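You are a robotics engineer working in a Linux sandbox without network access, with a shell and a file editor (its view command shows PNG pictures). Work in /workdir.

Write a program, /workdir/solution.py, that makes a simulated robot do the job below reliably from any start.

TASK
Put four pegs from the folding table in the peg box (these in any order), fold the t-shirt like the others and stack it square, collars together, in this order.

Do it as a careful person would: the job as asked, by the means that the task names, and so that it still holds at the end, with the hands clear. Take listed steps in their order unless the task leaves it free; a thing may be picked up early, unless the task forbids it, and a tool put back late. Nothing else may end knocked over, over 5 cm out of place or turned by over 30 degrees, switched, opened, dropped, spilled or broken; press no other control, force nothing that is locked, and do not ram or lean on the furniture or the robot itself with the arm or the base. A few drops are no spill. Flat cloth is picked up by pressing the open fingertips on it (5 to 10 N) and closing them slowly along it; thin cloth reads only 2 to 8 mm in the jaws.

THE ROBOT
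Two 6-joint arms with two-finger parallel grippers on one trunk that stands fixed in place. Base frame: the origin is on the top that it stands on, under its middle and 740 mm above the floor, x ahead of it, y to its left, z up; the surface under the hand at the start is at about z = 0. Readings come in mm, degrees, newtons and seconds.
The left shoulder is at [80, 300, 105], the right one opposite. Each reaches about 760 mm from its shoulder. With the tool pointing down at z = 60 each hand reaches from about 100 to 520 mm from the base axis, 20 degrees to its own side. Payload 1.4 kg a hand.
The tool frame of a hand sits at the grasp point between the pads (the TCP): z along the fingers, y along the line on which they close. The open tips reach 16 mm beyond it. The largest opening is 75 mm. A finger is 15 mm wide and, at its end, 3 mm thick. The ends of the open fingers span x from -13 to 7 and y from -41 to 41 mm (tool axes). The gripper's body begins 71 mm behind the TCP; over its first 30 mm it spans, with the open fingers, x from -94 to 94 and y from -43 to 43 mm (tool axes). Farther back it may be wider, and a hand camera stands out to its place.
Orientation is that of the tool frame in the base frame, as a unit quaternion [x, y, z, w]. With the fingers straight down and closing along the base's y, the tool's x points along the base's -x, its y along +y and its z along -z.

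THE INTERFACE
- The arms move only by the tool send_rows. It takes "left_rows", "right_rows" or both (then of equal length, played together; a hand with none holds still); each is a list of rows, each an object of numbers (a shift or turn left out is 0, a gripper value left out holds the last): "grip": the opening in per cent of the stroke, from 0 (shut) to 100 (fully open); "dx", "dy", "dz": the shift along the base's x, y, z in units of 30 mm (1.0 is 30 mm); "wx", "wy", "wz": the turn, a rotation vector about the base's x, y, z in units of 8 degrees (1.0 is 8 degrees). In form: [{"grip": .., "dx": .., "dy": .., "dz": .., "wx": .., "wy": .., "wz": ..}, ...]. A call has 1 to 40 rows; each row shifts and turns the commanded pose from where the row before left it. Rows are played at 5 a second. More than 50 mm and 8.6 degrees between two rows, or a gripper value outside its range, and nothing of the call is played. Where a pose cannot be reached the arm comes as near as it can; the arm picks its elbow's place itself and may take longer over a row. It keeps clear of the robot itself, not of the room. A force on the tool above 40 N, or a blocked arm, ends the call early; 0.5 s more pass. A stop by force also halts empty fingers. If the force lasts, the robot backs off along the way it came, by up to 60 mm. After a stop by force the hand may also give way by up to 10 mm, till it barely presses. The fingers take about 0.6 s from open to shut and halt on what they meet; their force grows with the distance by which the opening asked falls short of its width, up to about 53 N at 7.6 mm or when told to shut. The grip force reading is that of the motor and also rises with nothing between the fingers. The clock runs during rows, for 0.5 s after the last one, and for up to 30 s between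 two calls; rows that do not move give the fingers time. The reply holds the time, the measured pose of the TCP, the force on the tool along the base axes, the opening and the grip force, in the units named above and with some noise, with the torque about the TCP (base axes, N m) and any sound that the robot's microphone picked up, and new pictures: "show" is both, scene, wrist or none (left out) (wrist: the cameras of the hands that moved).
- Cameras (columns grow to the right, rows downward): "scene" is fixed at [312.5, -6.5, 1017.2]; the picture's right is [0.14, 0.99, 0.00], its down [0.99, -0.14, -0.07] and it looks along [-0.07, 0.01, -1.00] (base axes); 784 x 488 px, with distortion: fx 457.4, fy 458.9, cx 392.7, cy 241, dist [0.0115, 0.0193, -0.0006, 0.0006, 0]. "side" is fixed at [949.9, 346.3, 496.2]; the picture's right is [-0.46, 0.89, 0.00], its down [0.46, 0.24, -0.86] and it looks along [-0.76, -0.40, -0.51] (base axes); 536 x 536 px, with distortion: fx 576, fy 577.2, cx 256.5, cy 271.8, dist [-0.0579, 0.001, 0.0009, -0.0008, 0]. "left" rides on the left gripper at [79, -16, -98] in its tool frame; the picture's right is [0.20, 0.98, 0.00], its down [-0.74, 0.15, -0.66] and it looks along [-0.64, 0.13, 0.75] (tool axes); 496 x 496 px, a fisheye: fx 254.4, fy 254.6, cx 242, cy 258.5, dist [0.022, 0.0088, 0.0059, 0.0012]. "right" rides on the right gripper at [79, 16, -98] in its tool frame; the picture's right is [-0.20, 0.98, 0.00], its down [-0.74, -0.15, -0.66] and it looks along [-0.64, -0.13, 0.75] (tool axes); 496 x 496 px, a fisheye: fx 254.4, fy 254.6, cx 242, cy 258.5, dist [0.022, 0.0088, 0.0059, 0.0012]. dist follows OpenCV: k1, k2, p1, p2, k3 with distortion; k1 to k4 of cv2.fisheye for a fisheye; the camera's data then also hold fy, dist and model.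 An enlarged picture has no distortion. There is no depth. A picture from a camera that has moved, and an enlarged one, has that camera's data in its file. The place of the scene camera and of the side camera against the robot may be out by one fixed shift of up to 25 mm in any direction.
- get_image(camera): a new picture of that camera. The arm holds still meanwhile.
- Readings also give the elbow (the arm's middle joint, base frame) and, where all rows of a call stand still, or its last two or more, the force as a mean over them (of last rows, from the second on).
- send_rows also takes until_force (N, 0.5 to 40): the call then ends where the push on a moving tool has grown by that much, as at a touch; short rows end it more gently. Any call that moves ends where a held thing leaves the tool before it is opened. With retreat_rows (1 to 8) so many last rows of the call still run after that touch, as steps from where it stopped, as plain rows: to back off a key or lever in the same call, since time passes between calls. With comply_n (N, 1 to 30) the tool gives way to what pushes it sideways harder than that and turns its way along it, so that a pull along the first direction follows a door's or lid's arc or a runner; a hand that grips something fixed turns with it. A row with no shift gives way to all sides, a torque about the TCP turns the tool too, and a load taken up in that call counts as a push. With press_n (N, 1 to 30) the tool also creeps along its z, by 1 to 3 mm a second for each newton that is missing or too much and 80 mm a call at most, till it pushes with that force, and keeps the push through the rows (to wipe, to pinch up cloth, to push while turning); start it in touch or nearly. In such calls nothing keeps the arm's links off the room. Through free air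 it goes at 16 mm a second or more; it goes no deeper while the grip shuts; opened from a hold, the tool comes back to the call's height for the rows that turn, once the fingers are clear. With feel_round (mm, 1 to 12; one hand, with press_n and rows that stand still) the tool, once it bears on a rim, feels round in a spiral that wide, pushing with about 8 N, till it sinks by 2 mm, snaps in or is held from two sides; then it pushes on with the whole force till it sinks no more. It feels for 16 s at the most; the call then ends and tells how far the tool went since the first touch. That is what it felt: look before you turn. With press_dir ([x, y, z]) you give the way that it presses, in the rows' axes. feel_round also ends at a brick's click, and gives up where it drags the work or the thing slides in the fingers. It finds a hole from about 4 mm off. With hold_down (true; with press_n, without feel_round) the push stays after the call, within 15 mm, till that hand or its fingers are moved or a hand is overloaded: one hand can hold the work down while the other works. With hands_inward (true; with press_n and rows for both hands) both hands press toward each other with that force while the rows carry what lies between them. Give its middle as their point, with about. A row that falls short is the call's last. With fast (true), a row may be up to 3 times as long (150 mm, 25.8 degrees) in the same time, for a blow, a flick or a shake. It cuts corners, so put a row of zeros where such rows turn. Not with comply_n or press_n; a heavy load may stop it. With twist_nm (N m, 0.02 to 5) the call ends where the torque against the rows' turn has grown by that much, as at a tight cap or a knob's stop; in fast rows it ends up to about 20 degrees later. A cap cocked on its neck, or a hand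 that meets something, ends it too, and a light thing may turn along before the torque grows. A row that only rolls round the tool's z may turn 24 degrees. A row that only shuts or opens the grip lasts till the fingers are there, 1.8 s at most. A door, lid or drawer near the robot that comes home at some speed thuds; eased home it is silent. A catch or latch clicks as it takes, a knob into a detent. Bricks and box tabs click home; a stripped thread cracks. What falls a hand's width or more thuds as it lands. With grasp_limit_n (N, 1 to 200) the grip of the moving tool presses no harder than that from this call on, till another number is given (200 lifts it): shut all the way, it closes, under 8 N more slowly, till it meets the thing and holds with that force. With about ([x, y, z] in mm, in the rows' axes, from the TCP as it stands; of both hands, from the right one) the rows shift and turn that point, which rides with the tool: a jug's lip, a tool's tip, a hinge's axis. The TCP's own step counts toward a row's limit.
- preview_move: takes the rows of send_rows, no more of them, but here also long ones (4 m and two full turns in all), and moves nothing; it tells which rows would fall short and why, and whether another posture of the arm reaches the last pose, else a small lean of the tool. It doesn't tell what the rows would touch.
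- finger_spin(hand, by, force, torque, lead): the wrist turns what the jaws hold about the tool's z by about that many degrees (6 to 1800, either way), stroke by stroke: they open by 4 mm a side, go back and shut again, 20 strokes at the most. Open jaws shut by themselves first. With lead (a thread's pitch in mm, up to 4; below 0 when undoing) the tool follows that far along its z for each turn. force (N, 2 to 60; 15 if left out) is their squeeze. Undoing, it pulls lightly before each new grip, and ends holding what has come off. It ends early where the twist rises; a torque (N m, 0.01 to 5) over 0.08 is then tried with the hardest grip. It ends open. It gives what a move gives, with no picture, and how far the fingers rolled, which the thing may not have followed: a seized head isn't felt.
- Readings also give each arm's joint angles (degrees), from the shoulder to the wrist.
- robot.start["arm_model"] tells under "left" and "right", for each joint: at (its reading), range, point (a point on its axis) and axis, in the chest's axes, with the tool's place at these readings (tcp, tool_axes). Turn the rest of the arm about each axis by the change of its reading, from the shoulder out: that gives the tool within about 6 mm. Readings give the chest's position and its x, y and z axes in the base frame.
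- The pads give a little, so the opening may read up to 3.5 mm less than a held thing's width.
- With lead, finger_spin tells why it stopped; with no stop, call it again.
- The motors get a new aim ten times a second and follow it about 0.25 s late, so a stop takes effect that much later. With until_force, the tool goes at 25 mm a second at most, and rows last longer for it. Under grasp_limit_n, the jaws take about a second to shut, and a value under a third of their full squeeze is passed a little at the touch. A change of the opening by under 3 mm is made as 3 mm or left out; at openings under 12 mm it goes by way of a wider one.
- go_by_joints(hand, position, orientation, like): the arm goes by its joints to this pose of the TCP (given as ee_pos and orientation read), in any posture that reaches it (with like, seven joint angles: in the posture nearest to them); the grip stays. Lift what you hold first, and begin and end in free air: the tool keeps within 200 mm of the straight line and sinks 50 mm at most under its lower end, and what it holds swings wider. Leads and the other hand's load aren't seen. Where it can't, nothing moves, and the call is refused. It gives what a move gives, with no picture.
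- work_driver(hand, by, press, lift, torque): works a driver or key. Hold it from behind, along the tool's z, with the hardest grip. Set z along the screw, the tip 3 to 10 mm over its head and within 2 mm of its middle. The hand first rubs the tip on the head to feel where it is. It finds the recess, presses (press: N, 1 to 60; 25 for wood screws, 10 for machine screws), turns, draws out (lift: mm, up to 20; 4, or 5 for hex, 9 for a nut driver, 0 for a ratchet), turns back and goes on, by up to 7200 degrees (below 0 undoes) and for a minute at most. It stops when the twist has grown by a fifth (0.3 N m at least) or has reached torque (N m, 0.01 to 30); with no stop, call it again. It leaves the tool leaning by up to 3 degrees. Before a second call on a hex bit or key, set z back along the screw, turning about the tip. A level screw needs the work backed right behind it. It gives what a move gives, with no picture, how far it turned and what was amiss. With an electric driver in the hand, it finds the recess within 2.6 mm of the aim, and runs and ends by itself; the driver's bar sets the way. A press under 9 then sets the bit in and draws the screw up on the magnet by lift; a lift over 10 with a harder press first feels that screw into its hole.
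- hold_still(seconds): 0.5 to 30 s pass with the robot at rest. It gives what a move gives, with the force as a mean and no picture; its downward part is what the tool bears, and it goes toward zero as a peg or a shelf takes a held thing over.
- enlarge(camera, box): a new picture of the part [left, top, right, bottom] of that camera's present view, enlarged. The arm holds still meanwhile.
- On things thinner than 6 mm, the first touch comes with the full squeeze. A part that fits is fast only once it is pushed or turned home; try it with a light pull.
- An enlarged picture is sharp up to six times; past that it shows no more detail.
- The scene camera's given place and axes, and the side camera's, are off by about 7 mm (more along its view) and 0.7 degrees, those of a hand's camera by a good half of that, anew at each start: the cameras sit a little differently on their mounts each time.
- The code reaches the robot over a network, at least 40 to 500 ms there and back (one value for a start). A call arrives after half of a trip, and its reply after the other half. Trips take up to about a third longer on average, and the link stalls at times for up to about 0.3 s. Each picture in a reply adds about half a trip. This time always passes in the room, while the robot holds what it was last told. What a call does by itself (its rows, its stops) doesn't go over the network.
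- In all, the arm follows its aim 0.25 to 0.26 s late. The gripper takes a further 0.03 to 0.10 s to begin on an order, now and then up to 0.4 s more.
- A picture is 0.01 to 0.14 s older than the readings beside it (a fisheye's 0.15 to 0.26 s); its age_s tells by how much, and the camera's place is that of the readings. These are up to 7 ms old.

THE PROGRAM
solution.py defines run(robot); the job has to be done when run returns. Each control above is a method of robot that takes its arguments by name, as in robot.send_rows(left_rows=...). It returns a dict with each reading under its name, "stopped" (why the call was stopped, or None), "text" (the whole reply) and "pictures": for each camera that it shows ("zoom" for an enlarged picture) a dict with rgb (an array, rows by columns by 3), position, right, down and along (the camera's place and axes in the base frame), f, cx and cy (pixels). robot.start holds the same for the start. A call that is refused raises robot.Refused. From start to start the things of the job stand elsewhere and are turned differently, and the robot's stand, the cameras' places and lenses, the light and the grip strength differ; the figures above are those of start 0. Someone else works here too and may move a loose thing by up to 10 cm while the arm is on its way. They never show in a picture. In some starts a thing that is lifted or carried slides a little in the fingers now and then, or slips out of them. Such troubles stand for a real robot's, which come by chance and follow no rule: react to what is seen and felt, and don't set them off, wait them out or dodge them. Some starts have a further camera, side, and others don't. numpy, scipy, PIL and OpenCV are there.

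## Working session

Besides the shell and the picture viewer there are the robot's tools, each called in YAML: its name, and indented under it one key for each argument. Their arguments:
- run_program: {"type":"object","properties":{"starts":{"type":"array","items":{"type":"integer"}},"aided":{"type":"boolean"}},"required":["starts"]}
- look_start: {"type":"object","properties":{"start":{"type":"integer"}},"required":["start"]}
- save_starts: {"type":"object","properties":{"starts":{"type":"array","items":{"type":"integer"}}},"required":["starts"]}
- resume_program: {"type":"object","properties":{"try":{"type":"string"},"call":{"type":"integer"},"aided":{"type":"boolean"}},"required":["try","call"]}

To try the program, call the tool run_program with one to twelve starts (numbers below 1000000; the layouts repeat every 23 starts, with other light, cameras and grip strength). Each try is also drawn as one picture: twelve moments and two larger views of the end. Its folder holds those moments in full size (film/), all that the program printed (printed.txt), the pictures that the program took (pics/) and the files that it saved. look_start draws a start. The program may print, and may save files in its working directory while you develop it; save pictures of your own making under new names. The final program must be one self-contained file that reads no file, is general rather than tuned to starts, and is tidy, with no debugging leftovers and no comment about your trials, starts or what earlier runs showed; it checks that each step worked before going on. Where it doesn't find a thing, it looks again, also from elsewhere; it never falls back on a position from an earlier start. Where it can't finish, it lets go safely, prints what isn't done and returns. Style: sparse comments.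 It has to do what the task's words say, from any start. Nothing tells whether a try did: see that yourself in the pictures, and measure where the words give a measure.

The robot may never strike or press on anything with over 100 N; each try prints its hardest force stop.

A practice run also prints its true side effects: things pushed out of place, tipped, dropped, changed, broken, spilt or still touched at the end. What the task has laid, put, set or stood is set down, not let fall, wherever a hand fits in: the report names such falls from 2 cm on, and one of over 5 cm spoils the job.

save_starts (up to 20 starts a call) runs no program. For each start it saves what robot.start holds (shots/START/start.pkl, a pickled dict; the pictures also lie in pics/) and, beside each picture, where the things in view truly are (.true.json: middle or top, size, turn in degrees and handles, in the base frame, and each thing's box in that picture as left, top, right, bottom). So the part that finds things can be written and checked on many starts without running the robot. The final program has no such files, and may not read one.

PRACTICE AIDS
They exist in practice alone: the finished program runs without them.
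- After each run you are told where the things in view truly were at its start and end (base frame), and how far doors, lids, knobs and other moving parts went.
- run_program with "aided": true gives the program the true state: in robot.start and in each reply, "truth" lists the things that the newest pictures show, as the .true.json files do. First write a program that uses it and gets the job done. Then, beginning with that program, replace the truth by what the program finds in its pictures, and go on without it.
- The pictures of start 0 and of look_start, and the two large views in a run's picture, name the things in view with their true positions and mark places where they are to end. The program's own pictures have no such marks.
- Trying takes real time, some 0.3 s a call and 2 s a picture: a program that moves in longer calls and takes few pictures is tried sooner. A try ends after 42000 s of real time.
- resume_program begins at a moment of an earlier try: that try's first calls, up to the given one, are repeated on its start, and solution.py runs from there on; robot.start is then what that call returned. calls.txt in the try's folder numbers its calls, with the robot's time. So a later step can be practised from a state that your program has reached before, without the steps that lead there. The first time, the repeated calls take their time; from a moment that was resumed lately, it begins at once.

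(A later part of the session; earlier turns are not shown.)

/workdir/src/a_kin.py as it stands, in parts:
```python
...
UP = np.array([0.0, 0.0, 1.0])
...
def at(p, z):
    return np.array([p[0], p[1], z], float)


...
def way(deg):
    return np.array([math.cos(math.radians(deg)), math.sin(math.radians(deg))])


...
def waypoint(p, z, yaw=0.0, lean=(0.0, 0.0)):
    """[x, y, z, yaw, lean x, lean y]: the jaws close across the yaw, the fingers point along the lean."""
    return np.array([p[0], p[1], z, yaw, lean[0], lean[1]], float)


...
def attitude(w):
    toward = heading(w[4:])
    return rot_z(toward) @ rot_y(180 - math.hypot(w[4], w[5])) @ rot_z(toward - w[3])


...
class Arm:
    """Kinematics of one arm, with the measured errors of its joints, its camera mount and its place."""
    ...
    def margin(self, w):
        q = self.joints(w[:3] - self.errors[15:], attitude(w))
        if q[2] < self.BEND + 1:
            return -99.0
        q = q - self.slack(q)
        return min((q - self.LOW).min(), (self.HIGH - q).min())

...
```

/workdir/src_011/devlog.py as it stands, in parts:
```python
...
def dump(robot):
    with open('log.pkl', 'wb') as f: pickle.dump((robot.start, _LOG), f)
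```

```bash
cd /workdir && cat > sim/t12.py <<'EOF'
from go import *
arm=Arm('right')
def shell(w,opening):
    P=arm.SHELL*(1,arm.side,1); P=P.copy(); n=len(arm.FINGERS)
    P[:n,1]+=np.sign(P[:n,1])*opening/2
    return w[:3]+P@attitude(w).T
def tipw(p,z,toward,lean,roll,opening):
    w=waypoint(p,z,toward+roll,lean*way(toward)); R=attitude(w)
    s=math.copysign(1,R[2,1])
    w[:3]+=(opening/2+1.5)*s*R[:,1]-16*R[:,2]+UP*7.5*abs(R[2,0])
    other=w[:3]+(opening/2+1.5)*s*R[:,1]+16*R[:,2]
    return w,other
rs=list(range(160,761,20)); als=list(range(-180,181,15))
C={}
for r in rs:
    p=arm.base+r*way(15); L=[]
    for opening in (0,75):
      for dy in range(-90,91,10):
        for lean in range(-30,80,5):
          for roll in (0,30,-30,60,-60,90,-90):
            if abs(roll+dy)>125: continue
            w,o=tipw(p,6,15+dy,lean,roll,opening)
            if arm.margin(w)>3.5:
                S=shell(w,opening)
                if opening: S=np.vstack([S,o])
                if S[:,2].min()>6: L.append((opening,dy,lean,roll,S-at(p,0),attitude(w)))
    for top in (44,66):
      for a in als:
        n=way(15+a); ok=[]
        for opening,dy,lean,roll,S,R in L:
            lead=7.5*abs(n@R[:2,0])+1.5*abs(n@R[:2,1])
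            c=np.maximum(lead-S[:,:2]@n,S[:,2]-top-4).min()
            if c>0: ok.append((abs(lean)+0.5*abs(dy)+0.1*abs(roll)-min(c,10),opening,dy,lean,roll))
        C[top,r,a]=ok
pickle.dump(C,open('tmp/pushmap.pkl','wb'))
for top in (44,66):
    print('top',top); print('    ',' '.join(f'{a:4d}' for a in als[::1]))
    for r in rs: print(r,' '.join(('   '+('B' if {0,75}=={o[1] for o in C[top,r,a]} else 's' if C[top,r,a][0][1]==0 else 'o')) if C[top,r,a] else '   .' for a in als))
EOF
time python3 sim/t12.py
```

```text
top 44
     -180 -165 -150 -135 -120 -105  -90  -75  -60  -45  -30  -15    0   15   30   45   60   75   90  105  120  135  150  165  180
160    B    B    B    B    B    B    B    B    B    B    B    B    B    B    B    B    B    B    B    B    B    B    B    B    B
180    B    B    B    B    B    B    B    B    B    B    B    B    B    B    B    B    B    B    B    B    B    B    B    B    B
200    B    B    B    B    B    B    B    B    B    B    B    B    B    B    B    B    B    B    B    B    B    B    B    B    B
220    B    B    B    B    B    B    B    B    B    B    B    B    B    B    B    B    B    B    B    B    B    B    B    B    B
240    B    B    B    B    B    B    B    B    B    B    B    B    B    B    B    B    B    B    B    B    B    B    B    B    B
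260    B    B    B    B    B    B    B    B    B    B    B    B    B    B    B    B    B    B    B    B    B    B    B    B    B
280    B    B    B    B    B    B    B    B    B    B    B    B    B    B    B    B    B    B    B    B    B    B    B    B    B
300    B    B    B    B    B    B    B    B    B    B    B    B    B    B    B    B    B    B    B    B    B    B    B    B    B
320    B    B    B    B    B    B    B    B    B    B    B    B    B    B    B    B    B    B    B    B    B    B    B    B    B
340    B    B    B    B    B    B    B    B    B    B    B    B    B    B    B    B    B    B    B    B    B    B    B    B    B
360    B    B    B    B    B    B    B    B    B    B    B    B    B    B    B    B    B    B    B    B    B    B    B    B    B
380    B    B    B    B    B    B    B    B    B    B    B    B    B    B    B    B    B    B    B    B    B    B    B    B    B
400    B    B    B    B    B    B    B    B    B    B    B    B    B    B    B    B    B    B    B    B    B    B    B    B    B
420    B    B    B    B    B    B    B    B    B    B    B    B    B    B    B    B    B    B    B    B    B    B    B    B    B
440    B    B    B    B    B    B    B    B    B    B    B    B    B    B    B    B    B    B    B    B    B    B    B    B    B
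460    .    B    B    B    B    B    B    B    B    B    B    B    B    B    B    B    B    B    B    B    B    B    B    B    .
480    .    B    B    B    B    B    B    B    B    B    B    B    B    B    B    B    B    B    B    B    B    B    B    B    .
500    .    B    B    B    B    B    B    B    B    B    B    B    B    B    B    B    B    B    B    B    B    B    B    B    .
520    .    B    B    B    B    B    B    B    B    B    B    B    B    B    B    B    B    B    B    B    B    B    B    B    .
540    .    .    B    B    B    B    B    B    B    B    B    B    B    B    B    B    B    B    B    B    B    B    B    .    .
560    .    .    B    B    B    B    B    B    B    B    B    B    B    B    B    B    B    B    B    B    B    B    B    .    .
580    .    .    .    B    B    B    B    B    B    B    B    B    B    B    B    B    B    B    B    B    B    B    .    .    .
600    .    .    .    B    B    B    B    B    B    B    B    B    B    B    B    B    B    B    B    B    B    B    .    .    .
620    .    .    .    B    B    B    B    B    B    B    B    B    B    B    B    B    B    B    B    B    B    B    .    .    .
640    .    .    .    o    B    B    B    B    B    B    B    B    B    B    B    B    B    B    B    B    B    .    .    .    .
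660    .    .    .    .    o    B    B    B    B    B    B    B    B    B    B    B    B    B    B    B    o    .    .    .    .
680    .    .    .    .    .    B    B    B    B    B    B    B    B    B    B    B    B    B    B    B    .    .    .    .    .
700    .    .    .    .    .    o    B    B    B    B    B    B    B    B    B    B    B    B    B    B    .    .    .    .    .
720    .    .    .    .    .    .    o    B    B    B    B    B    B    B    B    B    B    B    B    .    .    .    .    .    .
740    .    .    .    .    .    .    o    B    B    B    B    B    B    B    B    B    B    B    o    .    .    .    .    .    .
760    .    .    .    .    .    .    .    .    o    o    o    o    o    o    o    o    o    o    .    .    .    .    .    .    .
top 66
     -180 -165 -150 -135 -120 -105  -90  -75  -60  -45  -30  -15    0   15   30   45   60   75   90  105  120  135  150  165  180
160    B    B    B    B    B    B    B    B    B    B    B    B    B    B    B    B    B    B    B    B    B    B    B    B    B
180    B    B    B    B    B    B    B    B    B    B    B    B    B    B    B    B    B    B    B    B    B    B    B    B    B
200    B    B    B    B    B    B    B    B    B    B    B    B    B    B    B    B    B    B    B    B    B    B    B    B    B
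220    B    B    B    B    B    B    B    B    B    B    B    B    B    B    B    B    B    B    B    B    B    B    B    B    B
240    B    B    B    B    B    B    B    B    B    B    B    B    B    B    B    B    B    B    B    B    B    B    B    B    B
260    B    B    B    B    B    B    B    B    B    B    B    B    B    B    B    B    B    B    B    B    B    B    B    B    B
280    B    B    B    B    B    B    B    B    B    B    B    B    B    B    B    B    B    B    B    B    B    B    B    B    B
300    B    B    B    B    B    B    B    B    B    B    B    B    B    B    B    B    B    B    B    B    B    B    B    B    B
320    B    B    B    B    B    B    B    B    B    B    B    B    B    B    B    B    B    B    B    B    B    B    B    B    B
340    B    B    B    B    B    B    B    B    B    B    B    B    B    B    B    B    B    B    B    B    B    B    B    B    B
360    B    B    B    B    B    B    B    B    B    B    B    B    B    B    B    B    B    B    B    B    B    B    B    B    B
380    B    B    B    B    B    B    B    B    B    B    B    B    B    B    B    B    B    B    B    B    B    B    B    B    B
400    B    B    B    B    B    B    B    B    B    B    B    B    B    B    B    B    B    B    B    B    B    B    B    B    B
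420    B    B    B    B    B    B    B    B    B    B    B    B    B    B    B    B    B    B    B    B    B    B    B    B    B
440    B    B    B    B    B    B    B    B    B    B    B    B    B    B    B    B    B    B    B    B    B    B    B    B    B
460    .    B    B    B    B    B    B    B    B    B    B    B    B    B    B    B    B    B    B    B    B    B    B    B    .
480    .    .    B    B    B    B    B    B    B    B    B    B    B    B    B    B    B    B    B    B    B    B    B    .    .
500    .    .    B    B    B    B    B    B    B    B    B    B    B    B    B    B    B    B    B    B    B    B    B    .    .
520    .    .    o    B    B    B    B    B    B    B    B    B    B    B    B    B    B    B    B    B    B    B    o    .    .
540    .    .    .    B    B    B    B    B    B    B    B    B    B    B    B    B    B    B    B    B    B    B    .    .    .
560    .    .    .    s    B    B    B    B    B    B    B    B    B    B    B    B    B    B    B    B    B    B    .    .    .
580    .    .    .    .    B    B    B    B    B    B    B    B    B    B    B    B    B    B    B    B    B    o    .    .    .
600    .    .    .    .    B    B    B    B    B    B    B    B    B    B    B    B    B    B    B    B    B    .    .    .    .
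620    .    .    .    .    .    s    B    B    B    B    B    B    B    B    B    B    B    B    B    B    B    .    .    .    .
640    .    .    .    .    .    s    B    B    B    B    B    B    B    B    B    B    B    B    B    B    B    .    .    .    .
660    .    .    .    .    .    .    B    B    B    B    B    B    B    B    B    B    B    B    B    B    o    .    .    .    .
680    .    .    .    .    .    .    B    B    B    B    B    B    B    B    B    B    B    B    B    o    .    .    .    .    .
700    .    .    .    .    .    .    .    B    B    B    B    B    B    B    B    B    B    B    B    o    .    .    .    .    .
720    .    .    .    .    .    .    .    B    B    B    B    B    B    B    B    B    B    B    B    .    .    .    .    .    .
740    .    .    .    .    .    .    .    .    B    B    B    B    B    B    B    B    B    o    o    .    .    .    .    .    .
760    .    .    .    .    .    .    .    .    o    o    o    o    o    o    o    o    o    o    .    .    .    .    .    .    .
real	0m48.448s
user	0m47.052s
sys	0m0.325s
```

```bash
cd /workdir && cat src/d_things.py src/f_shirt.py && sed -n 1,60p src/c_view.py
```

```text
BOX = (140.0, 100.0, 40.0)
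PILE_TOP = 42.0


def tints(view, z, table=None):
    """Brightness, redness and blueness against the table's wood, and where they are known."""
    rgb, seen = view.plan(z)
    if table is not None:
        seen &= table
    r, g, b = cv2.split(np.log(rgb))
    shades = np.stack([g, r - g, b - g])
    wood = seen & (r > g + 0.1) & (g > b) & (np.abs(GRID - (330, 0)) < 330).all(-1)
    level = np.median(shades[:, wood], 1) if wood.sum() > 200 else (4.7, 0.35, -0.4)
    return (*(shades - np.reshape(level, (3, 1, 1))), seen)


def find_table(views):
    """The table top as [[x0, y0], [x1, y1]]; sides out of view are left open."""
    wood, seen = np.zeros((2, *GRID.shape[:2]), bool)
    for view in views:
        _, red, blue, shown = tints(view, 0.0)
        red, blue = (cv2.GaussianBlur(c, (0, 0), 1.5) for c in (red, blue))
        shown &= ~seen & (view.slant() < 1.6)
        wood |= shown & np.where(blue < -0.3, (red > 0.02) & (red < 0.3), (np.abs(red + 0.25 * blue) < 0.07) & (blue < 0.4))
        seen |= shown
    limits = np.zeros((2, 2))
    for axis, strips in ((0, (-240, -80, 80, 240)), (1, (180, 300, 420, 540, 610))):
        bands = [seen & (np.abs(GRID[..., 1 - axis] - strip) < 35) for strip in strips]
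        counts = np.array([band.sum(1 - axis) for band in bands])
        share = (np.array([(wood & band).sum(1 - axis) for band in bands]) / np.maximum(counts, 20)).max(0)
        share = np.where((counts > 20).sum(0) > 2, share - 0.6, 0.001)
        middle = int(cell_of((330, 0))[axis])
        limits[0, axis] = ORIGIN[axis] + CELL * (middle - np.argmax(np.cumsum(share[middle::-1])))
        limits[1, axis] = ORIGIN[axis] + CELL * (middle + np.argmax(np.cumsum(share[middle:])))
    return limits


def find_box(view, table, guess=None):
    """Centre and yaw of the green box, from its outline."""
    bright, red, blue, seen = tints(view, BOX[2] / 2, grown(table, 30))
    rgb = view.plan(BOX[2] / 2)[0]
    green = seen & (red < -0.3) & (rgb[..., 1] > 1.14 * rgb[..., 2]) & (rgb[..., 1] > 0.97 * rgb[..., 0])
    green = grown(grown(green, -2), 2)
    green &= largest(grown(green, 16), green)
    if green.sum() < 700:
        return None
    cells = np.argwhere(green)
    hull = cv2.convexHull(place_of(cells).astype(np.float32))[:, 0]
    gain = np.where(filled(hull), 1.0, -1.0 * seen).astype(np.float32)
    rows = np.cumsum(gain, 1)

    def loss(x):
        corners = rectangle(x[:2], x[2], *BOX[:2]) - view.place[:2]
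        scales = (view.place[2] - BOX[2] / 2) / (view.place[2] - np.array([0, BOX[2]]))
        outline = cv2.convexHull((view.place[:2] + np.vstack([corners * s for s in scales])).astype(np.float32), clockwise=True)[:, 0]
        ring = np.linspace(outline, np.roll(outline, -1, 0), 41).transpose(1, 0, 2)
        return float((sample(rows, (ring[:, 1:] + ring[:, :-1]) / 2 - (0, CELL / 2)) * np.diff(ring[..., 0])).sum()) * -1

    centre, _, yaw = cv2.minAreaRect(hull)
    starts = [np.r_[centre, yaw + turn] for turn in (0, 45, 90, 135)] + ([np.r_[guess[0], guess[1]]] if guess else [])
    fits = [optimize.minimize(loss, x, method='Nelder-Mead', options=dict(
        initial_simplex=np.vstack([x, x + 10 * np.eye(3)]), xatol=0.3, fatol=5)) for x in starts]
    best = min(fits, key=lambda fit: fit.fun).x
    return best[:2], best[2] if guess is None else guess[1] + wrap(best[2] - guess[1], 180)


def find_pegs(view, table):
    """(centre, yaw) of the pale bars of a peg's size."""
    bright, red, blue, seen = tints(view, 13.0, table)
    smooth = cv2.GaussianBlur(bright, (0, 0), 0.7)
    ground = cv2.medianBlur(np.clip(128 + 80 * smooth, 0, 255).astype(np.uint8), 31)
    contrast = np.where(seen & (np.abs(red + 0.08) < 0.25) & (blue < 0.5), smooth - (ground - 128.0) / 80, 0)
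    labels, count = ndimage.label(grown(grown(contrast > 0.14, 4), -4))
    bare = (np.abs(red) < 0.14) & (np.abs(blue) < 0.45) & (np.abs(bright) < 0.6)
    pegs = []
    for index, window in enumerate(ndimage.find_objects(labels), 1):
        blob = labels[window] == index
        if not 80 < blob.sum() < 900:
            continue
        peak = np.percentile(contrast[window][blob], 85)
        points = GRID[window][blob & (contrast[window] > 0.5 * peak)]
        if peak < 0.22 or len(points) < 50:
            continue
        axis = np.linalg.eigh(np.cov(points.T))[1][:, 1]
        frame = np.array([axis, (-axis[1], axis[0])])
        low, high = np.percentile(points @ frame.T, (0.5, 99.5), axis=0)
        centre = (low + high) / 2 @ frame
        ring = filled(rectangle(centre, heading(axis), 130, 70)) & ~filled(rectangle(centre, heading(axis), 100, 40)) & seen
        if 62 < (high - low)[0] < 98 and 7 < (high - low)[1] < 26 and bare[ring].sum() > 0.45 * ring.sum():
            pegs.append((centre, heading(axis)))
    return pegs


def measure_packet(mask):
    """Centre, yaw, length and width of a folded shirt's outline."""
    points = GRID[mask]
    _, (a, b), yaw = cv2.minAreaRect(points.astype(np.float32))
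    yaw += 0 if a > b else 90
    for _ in range(3):
        along, across = points @ way(yaw), points @ way(yaw + 90)
        stations = along.min() + np.ptp(along) * np.linspace(0.2, 0.8, 9)
        middles = [(c.max() + c.min()) / 2 for c in (across[np.abs(along - s) < 7] for s in stations)]
        yaw += math.degrees(np.polyfit(stations, middles, 1)[0])
    frame = np.array([way(yaw), way(yaw + 90)])
    low, high = np.percentile(points @ frame.T, (0.03, 99.97), axis=0)
    return (low + high) / 2 @ frame, yaw, *(high - low + CELL)


def pile_mask(view, table):
    bright, red, blue, seen = tints(view, PILE_TOP - 8)
    rgb = view.plan(PILE_TOP - 8)[0]
    warm = seen & (rgb[..., 0] > 1.03 * rgb[..., 1]) & (rgb[..., 1] > 1.15 * rgb[..., 2]) & (red > -0.36)
    yellow = np.where(warm, 0.2 * np.clip(bright, -1, 0.6) - red - 0.4 * np.maximum(blue, -1), 0).astype(np.float32)
    broad = cv2.GaussianBlur(yellow * table, (0, 0), 14)
    mask = (cv2.GaussianBlur(yellow, (0, 0), 0.8) > max(0.1, 0.5 * broad.max())) & grown(table, 40)
    core = np.maximum(broad - 0.6 * broad.max(), 0)
    shades = cv2.GaussianBlur(np.dstack([red, np.maximum(blue, -0.8), bright]), (0, 0), 0.8)
    for refine in (True, True, False):
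        mask = largest(grown(grown(ndimage.binary_fill_holes(grown(grown(mask, 4), -4)), -6), 6), core)
        if not refine or mask.sum() < 1500:
            break
        hull = filled(cv2.convexHull(GRID[mask].astype(np.float32))[:, 0])
        inside, outside = shades[grown(hull, -6) & warm], shades[grown(hull, 50) & ~grown(hull, 20) & warm & table]
        if min(len(inside), len(outside)) > 200:
            levels = np.median(inside, 0), np.median(outside, 0)
            axis = np.linalg.solve(np.cov(inside.T) + np.cov(outside.T) + np.diag([1e-4, 1e-3, 0.03]), levels[0] - levels[1])
            mask = warm & grown(hull, 35) & ((shades - sum(levels) / 2) @ axis > 0)
    return mask, bright, seen


def find_pile(view, table):
    """Centre, heading of the collar end, length and width of the pile's top shirt; None if it is cut off."""
    mask, bright, seen = pile_mask(view, table)
    if mask.sum() < 5000 or (grown(mask, 6) & ~seen).sum() > 60:
        return None
    centre, yaw, length, width = measure_packet(mask)
    notch = filled(cv2.convexHull(GRID[mask].astype(np.float32))[:, 0]) & ~mask
    relief = np.abs(cv2.GaussianBlur(bright, (0, 0), 1.5) - cv2.GaussianBlur(bright, (0, 0), 5)) * grown(mask, -22)
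    ends = [filled(rectangle(centre + s * way(yaw) * (length / 2 - 45), yaw, 90, 110)) for s in (1, -1)]
    votes = sum((cue[ends[0]].sum() - cue[ends[1]].sum()) / (cue[ends[0] | ends[1]].sum() + floor) for cue, floor in ((notch, 60), (relief, 1)))
    return centre, yaw + (0 if votes > 0 else 180), length, width


HALF_SHIRT = np.array([(0, 155), (272, 160), (260, 203), (345, 243), (392, 160), (432, 55), (420, 30), (416, 0)], float)
SHIRT = np.vstack([HALF_SHIRT, HALF_SHIRT[-2::-1] * (1, -1)])
SHIRT_LENGTH = 432.0


class Frame:
    """Coordinates along a heading (s) and to the left of it (u)."""

    def __init__(self, origin, head):
        self.origin, self.head = np.array(origin, float), head
        self.axes = np.array([way(head), way(head + 90)])

    def __call__(self, *su):
        return self.origin + np.squeeze(su) @ self.axes

    def of(self, points):
        return (points - self.origin) @ self.axes.T


def cloth_in(view, table, z=4.0):
    """Where a view shows the shirt, where its white print, and where anything at all."""
    rgb, seen = view.plan(z)
    r, g, b = cv2.split(rgb)
    blue = grown(grown(seen & table & (b > 1.2 * r) & (b > 1.05 * g), -2), 2)
    within = ndimage.binary_fill_holes(grown(grown(blue, 20), -20))
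    white = grown(grown(seen & within & ~blue & (r < 1.5 * b) & (g > 1.1 * np.median(g[blue] if blue.any() else g)), -2), 2)
    return blue | white, white, seen


def shirt_mask(view, table, z=4.0):
    return ndimage.binary_fill_holes(largest(cloth_in(view, table, z)[0]))


def outline(mask, tolerance=0.0):
    contour = max(cv2.findContours(mask.astype(np.uint8), cv2.RETR_EXTERNAL, cv2.CHAIN_APPROX_NONE)[0], key=len)
    return place_of((cv2.approxPolyDP(contour, tolerance / CELL, True) if tolerance else contour)[:, 0, ::-1])


def depth_in(mask):
    """Distance from the mask's edge, negative outside."""
    inner, outer = (cv2.distanceTransform(m.astype(np.uint8), cv2.DIST_L2, 5) for m in (mask, ~mask))
    return CELL * np.where(mask, inner - 0.5, 0.5 - outer)


def along(corners, step=10.0):
    return np.vstack([np.linspace(a, b, max(2, int(dist(a, b) / step))) for a, b in zip(corners, corners[1:])])


def inward(mask, point):
    points = GRID[mask]
    return unit(points[np.linalg.norm(points - point, axis=1) < 45].mean(0) - point)


def loose_end(mask):
    """The tip of the lobe that sticks out most from a heap, and by how much it does."""
    rim = outline(largest(grown(grown(mask, -12), 12)))
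    beyond = -sample(depth_in(grown(grown(mask, -30), 30)), rim)
    return rim[beyond.argmax()], beyond.max()


def farthest(mask, point):
    rim = outline(mask)
    return rim[np.argmax(np.linalg.norm(rim - point, axis=1))]


def find_hem(mask, head, tolerance):
    """Frame in the middle of the hem, expected to head one way, and the hem's corners; None if no hem shows."""
    depth, found = depth_in(mask), []
    for left, right in itertools.permutations(outline(mask, 6), 2):
        half = dist(left, right) / 2
        hem = Frame((left + right) / 2, heading(left - right) - 90)
        if 120 < half < 170 and sample(depth, hem([(70, 0)] * 2))[0] > 40:
            misfit = sample(depth, hem(along([(110, half), (0, half), (0, -half), (110, -half)])))
            found.append((np.sqrt(np.mean(misfit ** 2)) + 0.12 * abs(half - 153) + 4 * (abs(wrap(hem.head - head)) > 40), hem, left, right))
    best = min(found, key=lambda option: option[0], default=None)
    note('hem', best and (best[0], best[1].origin, best[1].head, dist(*best[2:])))  # dev
    return best[1:] if best and best[0] < tolerance else None


def register(mask, frame, limits=(-200, 200)):
    """The frame moved so that the shirt's sides and neck, as far as they lie within limits across it, fit the outline."""
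    pattern = along(np.vstack([SHIRT[-1:], SHIRT]))
    s, u = pattern.T
    pattern = pattern[(u > limits[0]) & (u < limits[1]) & (s > 60) & ((s < 250) | (np.abs(u) < 120))]
    depth = depth_in(mask)
    fit = optimize.least_squares(lambda x: sample(depth, Frame(frame.origin + x[:2] - 100, frame.head + (x[2] - 100) / 3)(pattern)),
                                 np.full(3, 100.0), diff_step=0.01, loss='soft_l1', f_scale=3).x - 100
    return Frame(frame.origin + fit[:2], frame.head + fit[2] / 3)


def flaws(mask, hem):
    """How far the outline misses that of the spread shirt, at the body and at the sleeves."""
    half = along(np.array([(45, 0), (45, 155), (250, 160), (385, 135), (432, 55), (416, 0)], float))
    depth, s = depth_in(mask), hem.of(outline(mask))[:, 0]
    body = max(-sample(depth, hem(np.vstack([half, half * (1, -1)]))).min(), -s.min(), s.max() - SHIRT_LENGTH)
    return body, -sample(depth, hem([(315, 190), (315, -190)])).min()


CELL = 2.0
ORIGIN = np.array([-80.0, -660.0])
GRID = np.stack(np.meshgrid(np.arange(ORIGIN[0], 900, CELL), np.arange(ORIGIN[1], 660, CELL), indexing='ij'), -1)


def place_of(cells):
    return ORIGIN + CELL * np.asarray(cells, float)


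def cell_of(points):
    return (np.asarray(points, float)[..., :2] - ORIGIN) / CELL


def disc(radius):
    return cv2.getStructuringElement(cv2.MORPH_ELLIPSE, (2 * int(round(radius / CELL)) + 1,) * 2)


def grown(mask, radius):
    change = cv2.dilate if radius > 0 else cv2.erode
    return change(mask.astype(np.uint8), disc(abs(radius))) > 0


def filled(polygon):
    mask = np.zeros(GRID.shape[:2], np.uint8)
    return cv2.fillPoly(mask, [np.round(cell_of(polygon)[:, ::-1] * 16).astype(np.int32)], 1, shift=4) > 0


def rectangle(centre, yaw, length, width):
    return centre + np.array([[1, 1], [-1, 1], [-1, -1], [1, -1]]) * (length / 2, width / 2) @ [way(yaw), way(yaw + 90)]


def largest(mask, weight=None):
    labels, count = ndimage.label(mask)
    if count == 0:
        return mask
    return labels == 1 + np.argmax(ndimage.sum(mask if weight is None else weight, labels, range(1, count + 1)))


def sample(image, points):
    return ndimage.map_coordinates(image.astype(np.float32), np.moveaxis(cell_of(points), -1, 0), order=1)


def on_table(place, rays):
    return place[:2] - rays[:, :2] * place[2] / rays[:, 2:]


class View:
    """A picture with its camera's pose."""

    def __init__(self, picture, place=None, axes=None, clear=None):
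        self.picture = picture
        self.place = np.array(picture['position'], float) if place is None else place
        self.axes = np.stack([picture['right'], picture['down'], picture['along']], 1) if axes is None else axes
        self.clear = np.ones(picture['rgb'].shape[:2], np.uint8) if clear is None else clear

    def moved(self, change):
        return View(self.picture, self.place + change[:3], rotation(change[3:]) @ self.axes, self.clear)
```

```bash
cd /workdir && cat src/g_cloth.py src/h_fold.py
```

```text
JAW = 35.0
TURNS = (0, 20, -20, 40, -40, 65, -65, 90)


class Spoilt(Exception):
    """A move with the cloth went wrong; the shirt has to be looked at anew."""


class Cloth:
    """Seeing, pinching and laying the shirt. The stage tells how it was laid last, and held by which points."""

    def __init__(self, bench):
        self.bench, self.rig = bench, bench.rig
        self.frame = self.choose_frame()
        self.stage, self.held = 'heap', {}
        self.print_shows = False
        self.misses = 0

    def choose_frame(self):
        """Where the spread shirt lies clear of pile, table edge and trunk, and within reach of both hands."""
        bench, arms = self.bench, self.rig.arms
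        room = depth_in(bench.table & ~filled(rectangle(*bench.pile)) & (GRID[..., 0] > 85))
        seen = View(self.rig.robot.start['pictures']['scene']).moved(self.rig.scene_error).plan()[1].astype(np.float32)
        shirt, swept = along(SHIRT, 30), along(np.array([(90, 240), (400, 200), (460, 0), (400, -200), (90, -240)], float), 30)

        def cost(frame):
            excess = [2 * (20 - sample(room, frame(shirt)).min()), -sample(room, frame(swept)).min()]
            for hand, arm in arms.items():
                side = SIDE[hand]
                across = frame(40, -140 * side)
                pole = abs(arm.base @ way(heading(across - arm.base) + 90))
                excess += [1.5 * (178 - arm.span(frame(25, 140 * side))), 0.4 * (arm.span(across) - 480), 2 * (120 - pole),
                           0.4 * (arm.span(frame(330, -50 * side)) - 540), 0.7 * (arm.span(frame(470, 140 * side)) - 590)]
            return np.sum(np.maximum(excess, 0) ** 2) + 3 * abs(frame.head) + 600 * (1 - sample(seen, frame(shirt)).mean())

        frames = [Frame((x, y), head) for x in range(108, 205, 8) for y in range(-120, 81, 10) for head in range(-40, 41, 5)]
        best = min(frames, key=cost)
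        note('frame', best.origin, best.head, cost(best))  # dev
        return best

    def see(self):
        """The shirt's mask on the table, pieced together from as many pictures as it takes."""
        view = self.bench.look(self.frame([(-30, -300), (-30, 300), (500, 300), (500, -300)]))
        cloth, white, known = np.zeros((3, *GRID.shape[:2]), bool)
        spots = [np.array(spot, float) for spot in SEARCH_SPOTS]
        for attempt in range(10):
            if view is not None:
                shown, pale, seen = cloth_in(view, self.bench.table)
                seen = grown(seen, -4)
                cloth |= shown & seen & ~known
                white |= pale & seen & ~known
                known |= seen
            mask = ndimage.binary_fill_holes(largest(cloth))
            cut = grown(mask, 6) & ~known & self.bench.table
            if mask.sum() > 3000 and (cut.sum() < 15 or attempt > 4):
                self.print_shows = (white & mask).sum() > 100
                note('mask', np.packbits(mask))  # dev
                return mask
            if attempt == 0:
                view = self.rig.scene_view()
            else:
                view = self.rig.peek(GRID[largest(cut)].mean(0) if mask.sum() > 500 and cut.any() else spots.pop(0), 130)
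        raise Failed('the t-shirt was not found')

    def footprint(self, mask):
        """A heap's mask less the table that it merely hides from the scene camera."""
        centre = GRID[mask].mean(0)
        behind = heading(centre - self.rig.robot.start['pictures']['scene']['position'][:2])
        for turn in (0, 100, -100, 180):
            if loose_end(mask)[1] >= 24:
                break
            view = self.rig.peek(centre + 110 * way(behind + turn), 110)
            if view is not None:
                shown, _, seen = cloth_in(view, self.bench.table)
                carved = largest(mask & (grown(shown, 2) | ~grown(seen, -4)))
                mask = ndimage.binary_fill_holes(carved) if carved.sum() > 0.6 * mask.sum() else mask
        return mask

    def pinches(self, hand, p, closing, strictness=0.3):
        """(cost, waypoint) of the ways to pinch at p, closing as nearly as may be along a heading."""
        return [(0.6 * cost + strictness * abs(turn), w - np.r_[8 * attitude(w)[:2, 2], 0, 0, 0, 0]) for turn in TURNS
                for cost, w in self.bench.grips(hand, p, closing + turn, JAW, 0, (0, 6, -6, 12, -12))]

    def tip_pinches(self, hand, mask, tip):
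        into = inward(mask, tip)
        return self.pinches(hand, tip + (18 + 4 * self.misses) * into, heading(into))

    def shortlist(self, hand, options, onward):
        """(cost, path, spheres) of a hand's cheapest pinches that differ and that keep the arm clear."""
        arm, kept, attitudes = self.rig.arms[hand], [], []
        for cost, w in sorted(options, key=lambda option: option[0]):
            R = attitude(w)
            if len(kept) < 30 and all(np.sum(R * other) < 1 + 2 * math.cos(math.radians(9)) for other in attitudes):
                attitudes.append(R)
                path = [raised(w, 70), w] + onward(hand, w)
                spheres = arm.sweep(path)
                room = min(arm.room(spheres), self.bench.headroom(hand, w), self.bench.headroom(hand, path[-1]))
                kept += [(cost + 3 * max(0, 8 - room), path, spheres)] if room > -3 else []
        return kept

    def choose(self, options, onward=lambda hand, w: []):
        """The paths, from above the pinch on, of the best pinches that the hands can make together; else None."""
        def cost(both):
            gap = gaps_between(both[0][2], both[1][2]).min() if len(both) > 1 else 99
            return sum(option[0] for option in both) + 3 * max(0, 14 - gap) + 6 * max(0, 4 - gap)

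        lists = [self.shortlist(hand, found, onward) for hand, found in options.items()]
        ranked, refused = [(cost(both), both) for both in itertools.product(*lists)], []
        for _ in range(min(14, len(ranked))):
            _, both = min(ranked, key=lambda r: r[0] + 12 * sum(option is other for option in r[1] for other in refused))
            ranked = [r for r in ranked if r[1] is not both]
            paths = {hand: option[1] for hand, option in zip(options, both)}
            note('try', cost(both), [option[0] for option in both])  # dev
            if self.rig.can_follow(paths):
                return paths
            refused += both
        return None

    def pinch(self, paths, creep=None, jaw=JAW):
        """Presses the open fingertips on the cloth and closes them slowly, shifting by creep meanwhile."""
        rig = self.rig
        grips = {hand: path[1] for hand, path in paths.items()}
        note('pinch', grips)  # dev
        rig.park([hand for hand in HANDS if hand not in grips])
        if not rig.travel({hand: path[0] for hand, path in paths.items()}, opening=jaw):
            raise Spoilt('the arms did not get to the cloth')
        rig.move({h: [raised(w, w[2] + 24), raised(w, w[2] - 9 - 2 * self.misses)] for h, w in grips.items()}, speed=[150, 58])
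        lacking = {h: np.clip(8 - (rig.pos(h)[2] - rig.aim[h][2]), 0, 8) for h in grips}
        note('lacking', lacking, {h: rig.pos(h) - w[:3] for h, w in grips.items()})  # dev
        rig.play({h: [rig.here(h, rig.aim[h][2] - lacking[h] + wiggle, share * creep[h] if creep else (0, 0))
                      for share, wiggle in ((0, -1.2), (0.3, 0), (0.55, -1.2), (0.8, 0), (1, -1.2))] for h in grips},
                 {1: 0.77 * jaw, 2: 0.55 * jaw, 3: 12, 4: 0})
        if not self.holding(grips):
            self.misses = min(self.misses + 1, 3)
            self.let_go(grips)
            raise Spoilt('a pinch came up empty')
        self.misses = 0
        self.stage = 'heap'

    def holding(self, hands):
        return all(self.rig.width(hand) > 0.4 for hand in hands)

    def let_go(self, hands, shifts=None, speed=20):
        rig, shifts = self.rig, shifts or dict.fromkeys(hands, (0, 0))
        rig.move({h: [rig.here(h, rig.aim[h][2] + rise, shifts[h]) for rise in (0, 20, 55)] for h in hands},
                 speed=[speed, 60, 200], opening=[26, None, None])

    def carry(self, paths, speed=230.0, **options):
        """Moves the held cloth; after a slip or a stop one hand lays it out."""
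        if self.rig.move(paths, speed, **options) and self.holding(paths):
            return
        note('carry failed', self.rig.last['text'][:200])  # dev
        held = [hand for hand in paths if self.holding([hand])]
        for hand in paths:
            if hand not in held[:1]:
                self.let_go([hand])
                self.rig.park([hand])
        if held:
            self.draw_out(held[0], held[0], 'rough')
        raise Spoilt('the cloth slipped or the arm was stopped')

    def over(self, hand, p, z, yaw=None):
        az = self.rig.arms[hand].radial(p)
        return waypoint(p, z, az if yaw is None else az + np.clip(yaw - az, -95, 95))

    def draw_out(self, hand, side, stage):
        """Lifts the shirt clear and lays it out long, with the held point toward a side."""
        rig = self.rig
        start, end = self.frame(np.array([(55, -190), (345, 235)] if hand == side else [(345, -220), (95, 210)]) * (1, SIDE[side]))
        here = rig.aim[hand]
        rig.move({hand: [raised(here, max(here[2], 130)), self.over(hand, (here[:2] * 3 + start) / 4, max(here[2], 400)),
                         self.over(hand, start, 560)]}, 320)
        if self.holding([hand]):
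            rig.move({hand: [self.over(hand, start, 520), self.over(hand, end + 0.06 * (start - end), 50), self.over(hand, end, 24)]},
                     [230, 230, 110])
        if self.holding([hand]):
            self.stage, self.held = stage, {side: end}
        self.let_go([hand])

    def lay_line(self, mask, tip, side, stage='line'):
        options = {hand: self.tip_pinches(hand, mask, tip) for hand in HANDS}
        for hand in sorted(HANDS, key=lambda h: min((cost for cost, _ in options[h]), default=999)):
            paths = self.choose({hand: options[hand]})
            if paths:
                self.pinch(paths)
                return self.draw_out(hand, side, stage)
        self.stage = 'heap'
        raise Spoilt('the tip is out of reach')

    def lay_pair(self, mask, tips, stage):
        """Hangs the shirt taut from two tips and lays it toward the trunk."""
        rig, frame = self.rig, self.frame
        drop, widest, step = (410, 300, 12) if stage == 'hem' else (345, 480, 24)
        paths = self.choose({hand: self.tip_pinches(hand, mask, tips[hand]) for hand in HANDS})
        if paths is None:
            side = min(HANDS, key=lambda hand: np.abs(frame.of(tips[hand]) - (200, 0)).max())
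            return self.lay_line(mask, tips[side], side)
        grips = {hand: path[1] for hand, path in paths.items()}
        span = grips['left'][:2] - grips['right'][:2]
        gap, turn = float(np.linalg.norm(span)) - 10, wrap(frame.head + 90 - heading(span))

        def both(s, z):
            return {h: self.over(h, frame(s, SIDE[h] * gap / 2), z, grips[h][3] + turn) for h in HANDS}

        def fits(s, z):
            return all(rig.arms[h].fitted(w) is not None and rig.arms[h].room(rig.arms[h].sweep(w)) > 4 for h, w in both(s, z).items())

        self.pinch(paths)
        self.carry({h: [rig.here(h, 120), both(290, drop + 60)[h]] for h in HANDS}, 300)
        slack = gap - dist(rig.pos('left'), rig.pos('right'))
        while gap + step < widest:
            gap += step
            self.carry(both(290, drop + 60))
            lag = gap - dist(rig.pos('left'), rig.pos('right')) - slack
            note('stretch', gap, lag, slack)  # dev
            if lag > 7:
                gap -= lag
                break
        near = next((s for s in range(25, 200, 5) if fits(s, 22)), 200)
        far = next((s for s in range(near + drop + 90, 200, -5) if fits(s, drop + 25)), 200)
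        note('lay', gap, near, far)  # dev
        stations = (far, drop + 25), (near + 45, 50), (near, 22)
        self.carry({h: [both(*station)[h] for station in stations] for h in HANDS}, [260, 230, 110])
        self.let_go(HANDS)
        self.stage, self.held = stage, {h: w[:2] for h, w in both(near, 0).items()}

    def held_tip(self, mask, side, away):
        """The tip of the outline by which the shirt was held on a side."""
        rim = outline(mask)
        offsets = np.linalg.norm(rim - self.held[side], axis=1)
        close = rim[offsets < offsets.min() + 35]
        return close[np.argmax(np.linalg.norm(close - away, axis=1))]

    def open_further(self, mask):
        """One step from a heap by way of a line, the diagonal and the sleeves to a shirt laid by its hem."""
        if self.stage == 'heap':
            mask = self.footprint(mask)
            tip, lobe = loose_end(mask)
            note('lobe', tip, lobe)  # dev
            return self.lay_line(mask, tip, 'right', 'line' if lobe >= 17 else 'rough')
        if self.stage in ('rough', 'line'):
            side, = self.held
            tip = farthest(mask, self.held[side])
            if self.stage == 'rough':
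                return self.lay_line(mask, tip, OTHER[side])
            return self.lay_pair(mask, {side: self.held_tip(mask, side, tip), OTHER[side]: tip}, 'diagonal')
        hem = find_hem(mask, self.frame.head + 180, 9 if self.stage == 'sleeves' else 5)
        if hem:
            lead = (hem[1] - hem[2]) @ self.frame.axes[1]
            swap = self.print_shows if abs(lead) < 130 else lead < 0
            return self.lay_pair(mask, dict(zip(HANDS, hem[:0:-1] if swap else hem[1:])), 'hem')
        rim = outline(mask)
        tip = rim[np.argmax(self.frame.of(rim)[:, 0])]
        side = max(HANDS, key=lambda hand: dist(self.held[hand], tip))
        if self.stage == 'sleeves':
            return self.lay_line(mask, tip, OTHER[side])
        if self.print_shows:
            return self.lay_line(mask, tip, side)
        return self.lay_pair(mask, {side: self.held_tip(mask, side, tip), OTHER[side]: tip}, 'sleeves')

    def spread(self):
        """Opens the shirt out on its front, with the collar away from the trunk. Returns its mask and hem frame."""
        repeats = 0
        for _ in range(18):
            mask = self.see()
            note('stage', self.stage, self.print_shows)  # dev
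            try:
                if self.stage != 'hem':
                    self.open_further(mask)
                    continue
                hem = find_hem(mask, self.frame.head, 7.5)
                if hem and abs(wrap(hem[0].head - self.frame.head)) < 30 and not self.print_shows:
                    fit = register(mask, hem[0])
                    body, sleeves = flaws(mask, fit)
                    note('open', body, sleeves, fit.origin, fit.head)  # dev
                    if body < 18 + 4 * repeats and sleeves < 12 + 20 * repeats and dist(fit.origin, self.frame.origin) < 60:
                        return mask, fit
                    repeats += 1
                    if repeats % 2:
                        self.lay_pair(mask, dict(zip(HANDS, hem[1:])), 'hem')
                        continue
                corner = self.held_tip(mask, 'left' if self.print_shows else 'right', self.frame(200, 0))
                self.lay_line(mask, corner, 'right')
            except Spoilt as trouble:
                note('spoilt', trouble)  # dev
        raise Failed('the t-shirt could not be spread out')


def closing_way(w, toward):
    """The level direction in which the jaws close, on the side of a given direction."""
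    line = unit(attitude(w)[:2, 1])
    return line * math.copysign(1, line @ toward)


class Folder(Cloth):
    """Folds the spread shirt like those on the pile."""
    style = dict(corner=90, end=(0, 35, 16, 64), sweep=9)  # dev

    def turn_over(self, options, line, insides, thickness, jaw=JAW, sweep=9):
        """Carries a flap across a fold line, given as a frame that heads the way the flap goes."""
        def creep(hand, w):
            return (jaw / 2 - 2) * closing_way(w, insides[hand])

        def arc(hand, w):
            s, u = line.of(w[:2] + creep(hand, w))
            path = [waypoint(line(s * math.cos(a) - thickness * a / math.pi, u),
                             w[2] + (14 - 0.62 * s) * math.sin(a) + (thickness + 4) * a / math.pi, w[3], w[4:])
                    for a in np.radians((30, 65, 100, 135, 160, 180))]
            end = self.rig.arms[hand].within(path[-1])
            return path[:-1] + [raised(end, thickness + 4 + tip_drop(end, 26))]

        paths = self.choose(options, arc)
        if paths is None:
            self.misses += 1
            raise Spoilt('the flap is out of reach')
        self.pinch(paths, {h: creep(h, path[1]) for h, path in paths.items()}, jaw)
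        self.carry({h: path[2:] for h, path in paths.items()}, [130, 190, 190, 190, 150, 90], rest=1)
        note('turned', {h: self.rig.pos(h) - p[-1][:3] for h, p in paths.items()})  # dev
        self.let_go(paths, dict.fromkeys(paths, sweep * line.axes[0]), 20 + sweep)

    def fold_side(self, mask, hem, hand, half_width):
        side, rim = SIDE[hand], outline(mask)
        s, u = hem.of(rim).T * [[1], [side]]
        sleeve = rim[np.argmax(np.where(s > 240, u - 0.15 * np.abs(s - 345), -999))]
        into = inward(mask, sleeve)
        corner = np.array([s[(u > 90) & (u < 125)].min(), side * np.percentile(u[(s < 110) & (u > 130)], 70)])
        across, inset = hem.head - 90 * side, 17 + 4 * self.misses
        turn = self.style['corner']
        shift = np.array([19, -(inset - 9 * (turn == 0)) * side])
        options = {hand: self.pinches(hand, sleeve + (inset + 2) * into, across, 0.6),
                   OTHER[hand]: self.pinches(OTHER[hand], hem(corner + shift), hem.head - turn * side, 0.6)}
        insides = {hand: into, OTHER[hand]: way(hem.head - 45 * side)}
        self.turn_over(options, Frame(hem(0, side * half_width), across), insides, 6)

    def end_pinches(self, mask, strip):
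        """Pinches for both corners of the far end of a strip."""
        turn, jaw, inset, offset = self.style['end']
        s, u = strip.of(outline(mask)).T
        middle, options = np.mean(np.percentile(u[s > s.max() - 130], (3, 97))), {}
        for hand in HANDS:
            across = middle + offset * SIDE[hand]
            p = strip(s[np.abs(u - across - 8 * SIDE[hand]) < 6].max() - inset - 4 * self.misses, across)
            options[hand] = self.pinches(hand, p, strip.head + turn * SIDE[hand], 1.2)
        return options

    def fold_end(self, mask, strip, line):
        across = Frame(strip(line, 0), strip.head + 180)
        insides = {h: way(strip.head - 135 * SIDE[h]) for h in HANDS}
        self.turn_over(self.end_pinches(mask, strip), across, insides, 12, self.style['end'][1], self.style['sweep'])

    def insist(self, step):
        """Repeats a step for as long as its pinch comes up empty and the shirt stays as it was."""
        while True:
            try:
                return step(self.see())
            except Spoilt:
                if not 0 < self.misses < 3:
                    raise

    def fold_sides(self):
        """Returns the frame of the strip, in the middle of its hem."""
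        half = self.bench.pile[3] / 2 + 2
        mask, hem = self.spread()
        self.fold_side(mask, hem, 'left', half - 7)

        def second(mask):
            fit = register(mask, hem, (-200, 60))
            s, u = fit.of(outline(mask)).T
            edge = np.median(u[(s > 70) & (s < 370) & (u > 0)])
            note('left folded', fit.origin, fit.head, edge, u.max())  # dev
            self.fold_side(mask, fit, 'right', half - 7 - np.clip(edge - half, -12, 12) / 2)
            return fit

        hem = self.insist(second)
        mask = self.see()
        centre, yaw, long, wide = measure_packet(mask)
        note('strip', centre, yaw, long, wide)  # dev
        yaw = hem.head + wrap(yaw - hem.head, 180)
        return mask, Frame(centre + (long / 2 - SHIRT_LENGTH) * way(yaw), yaw), wide
```

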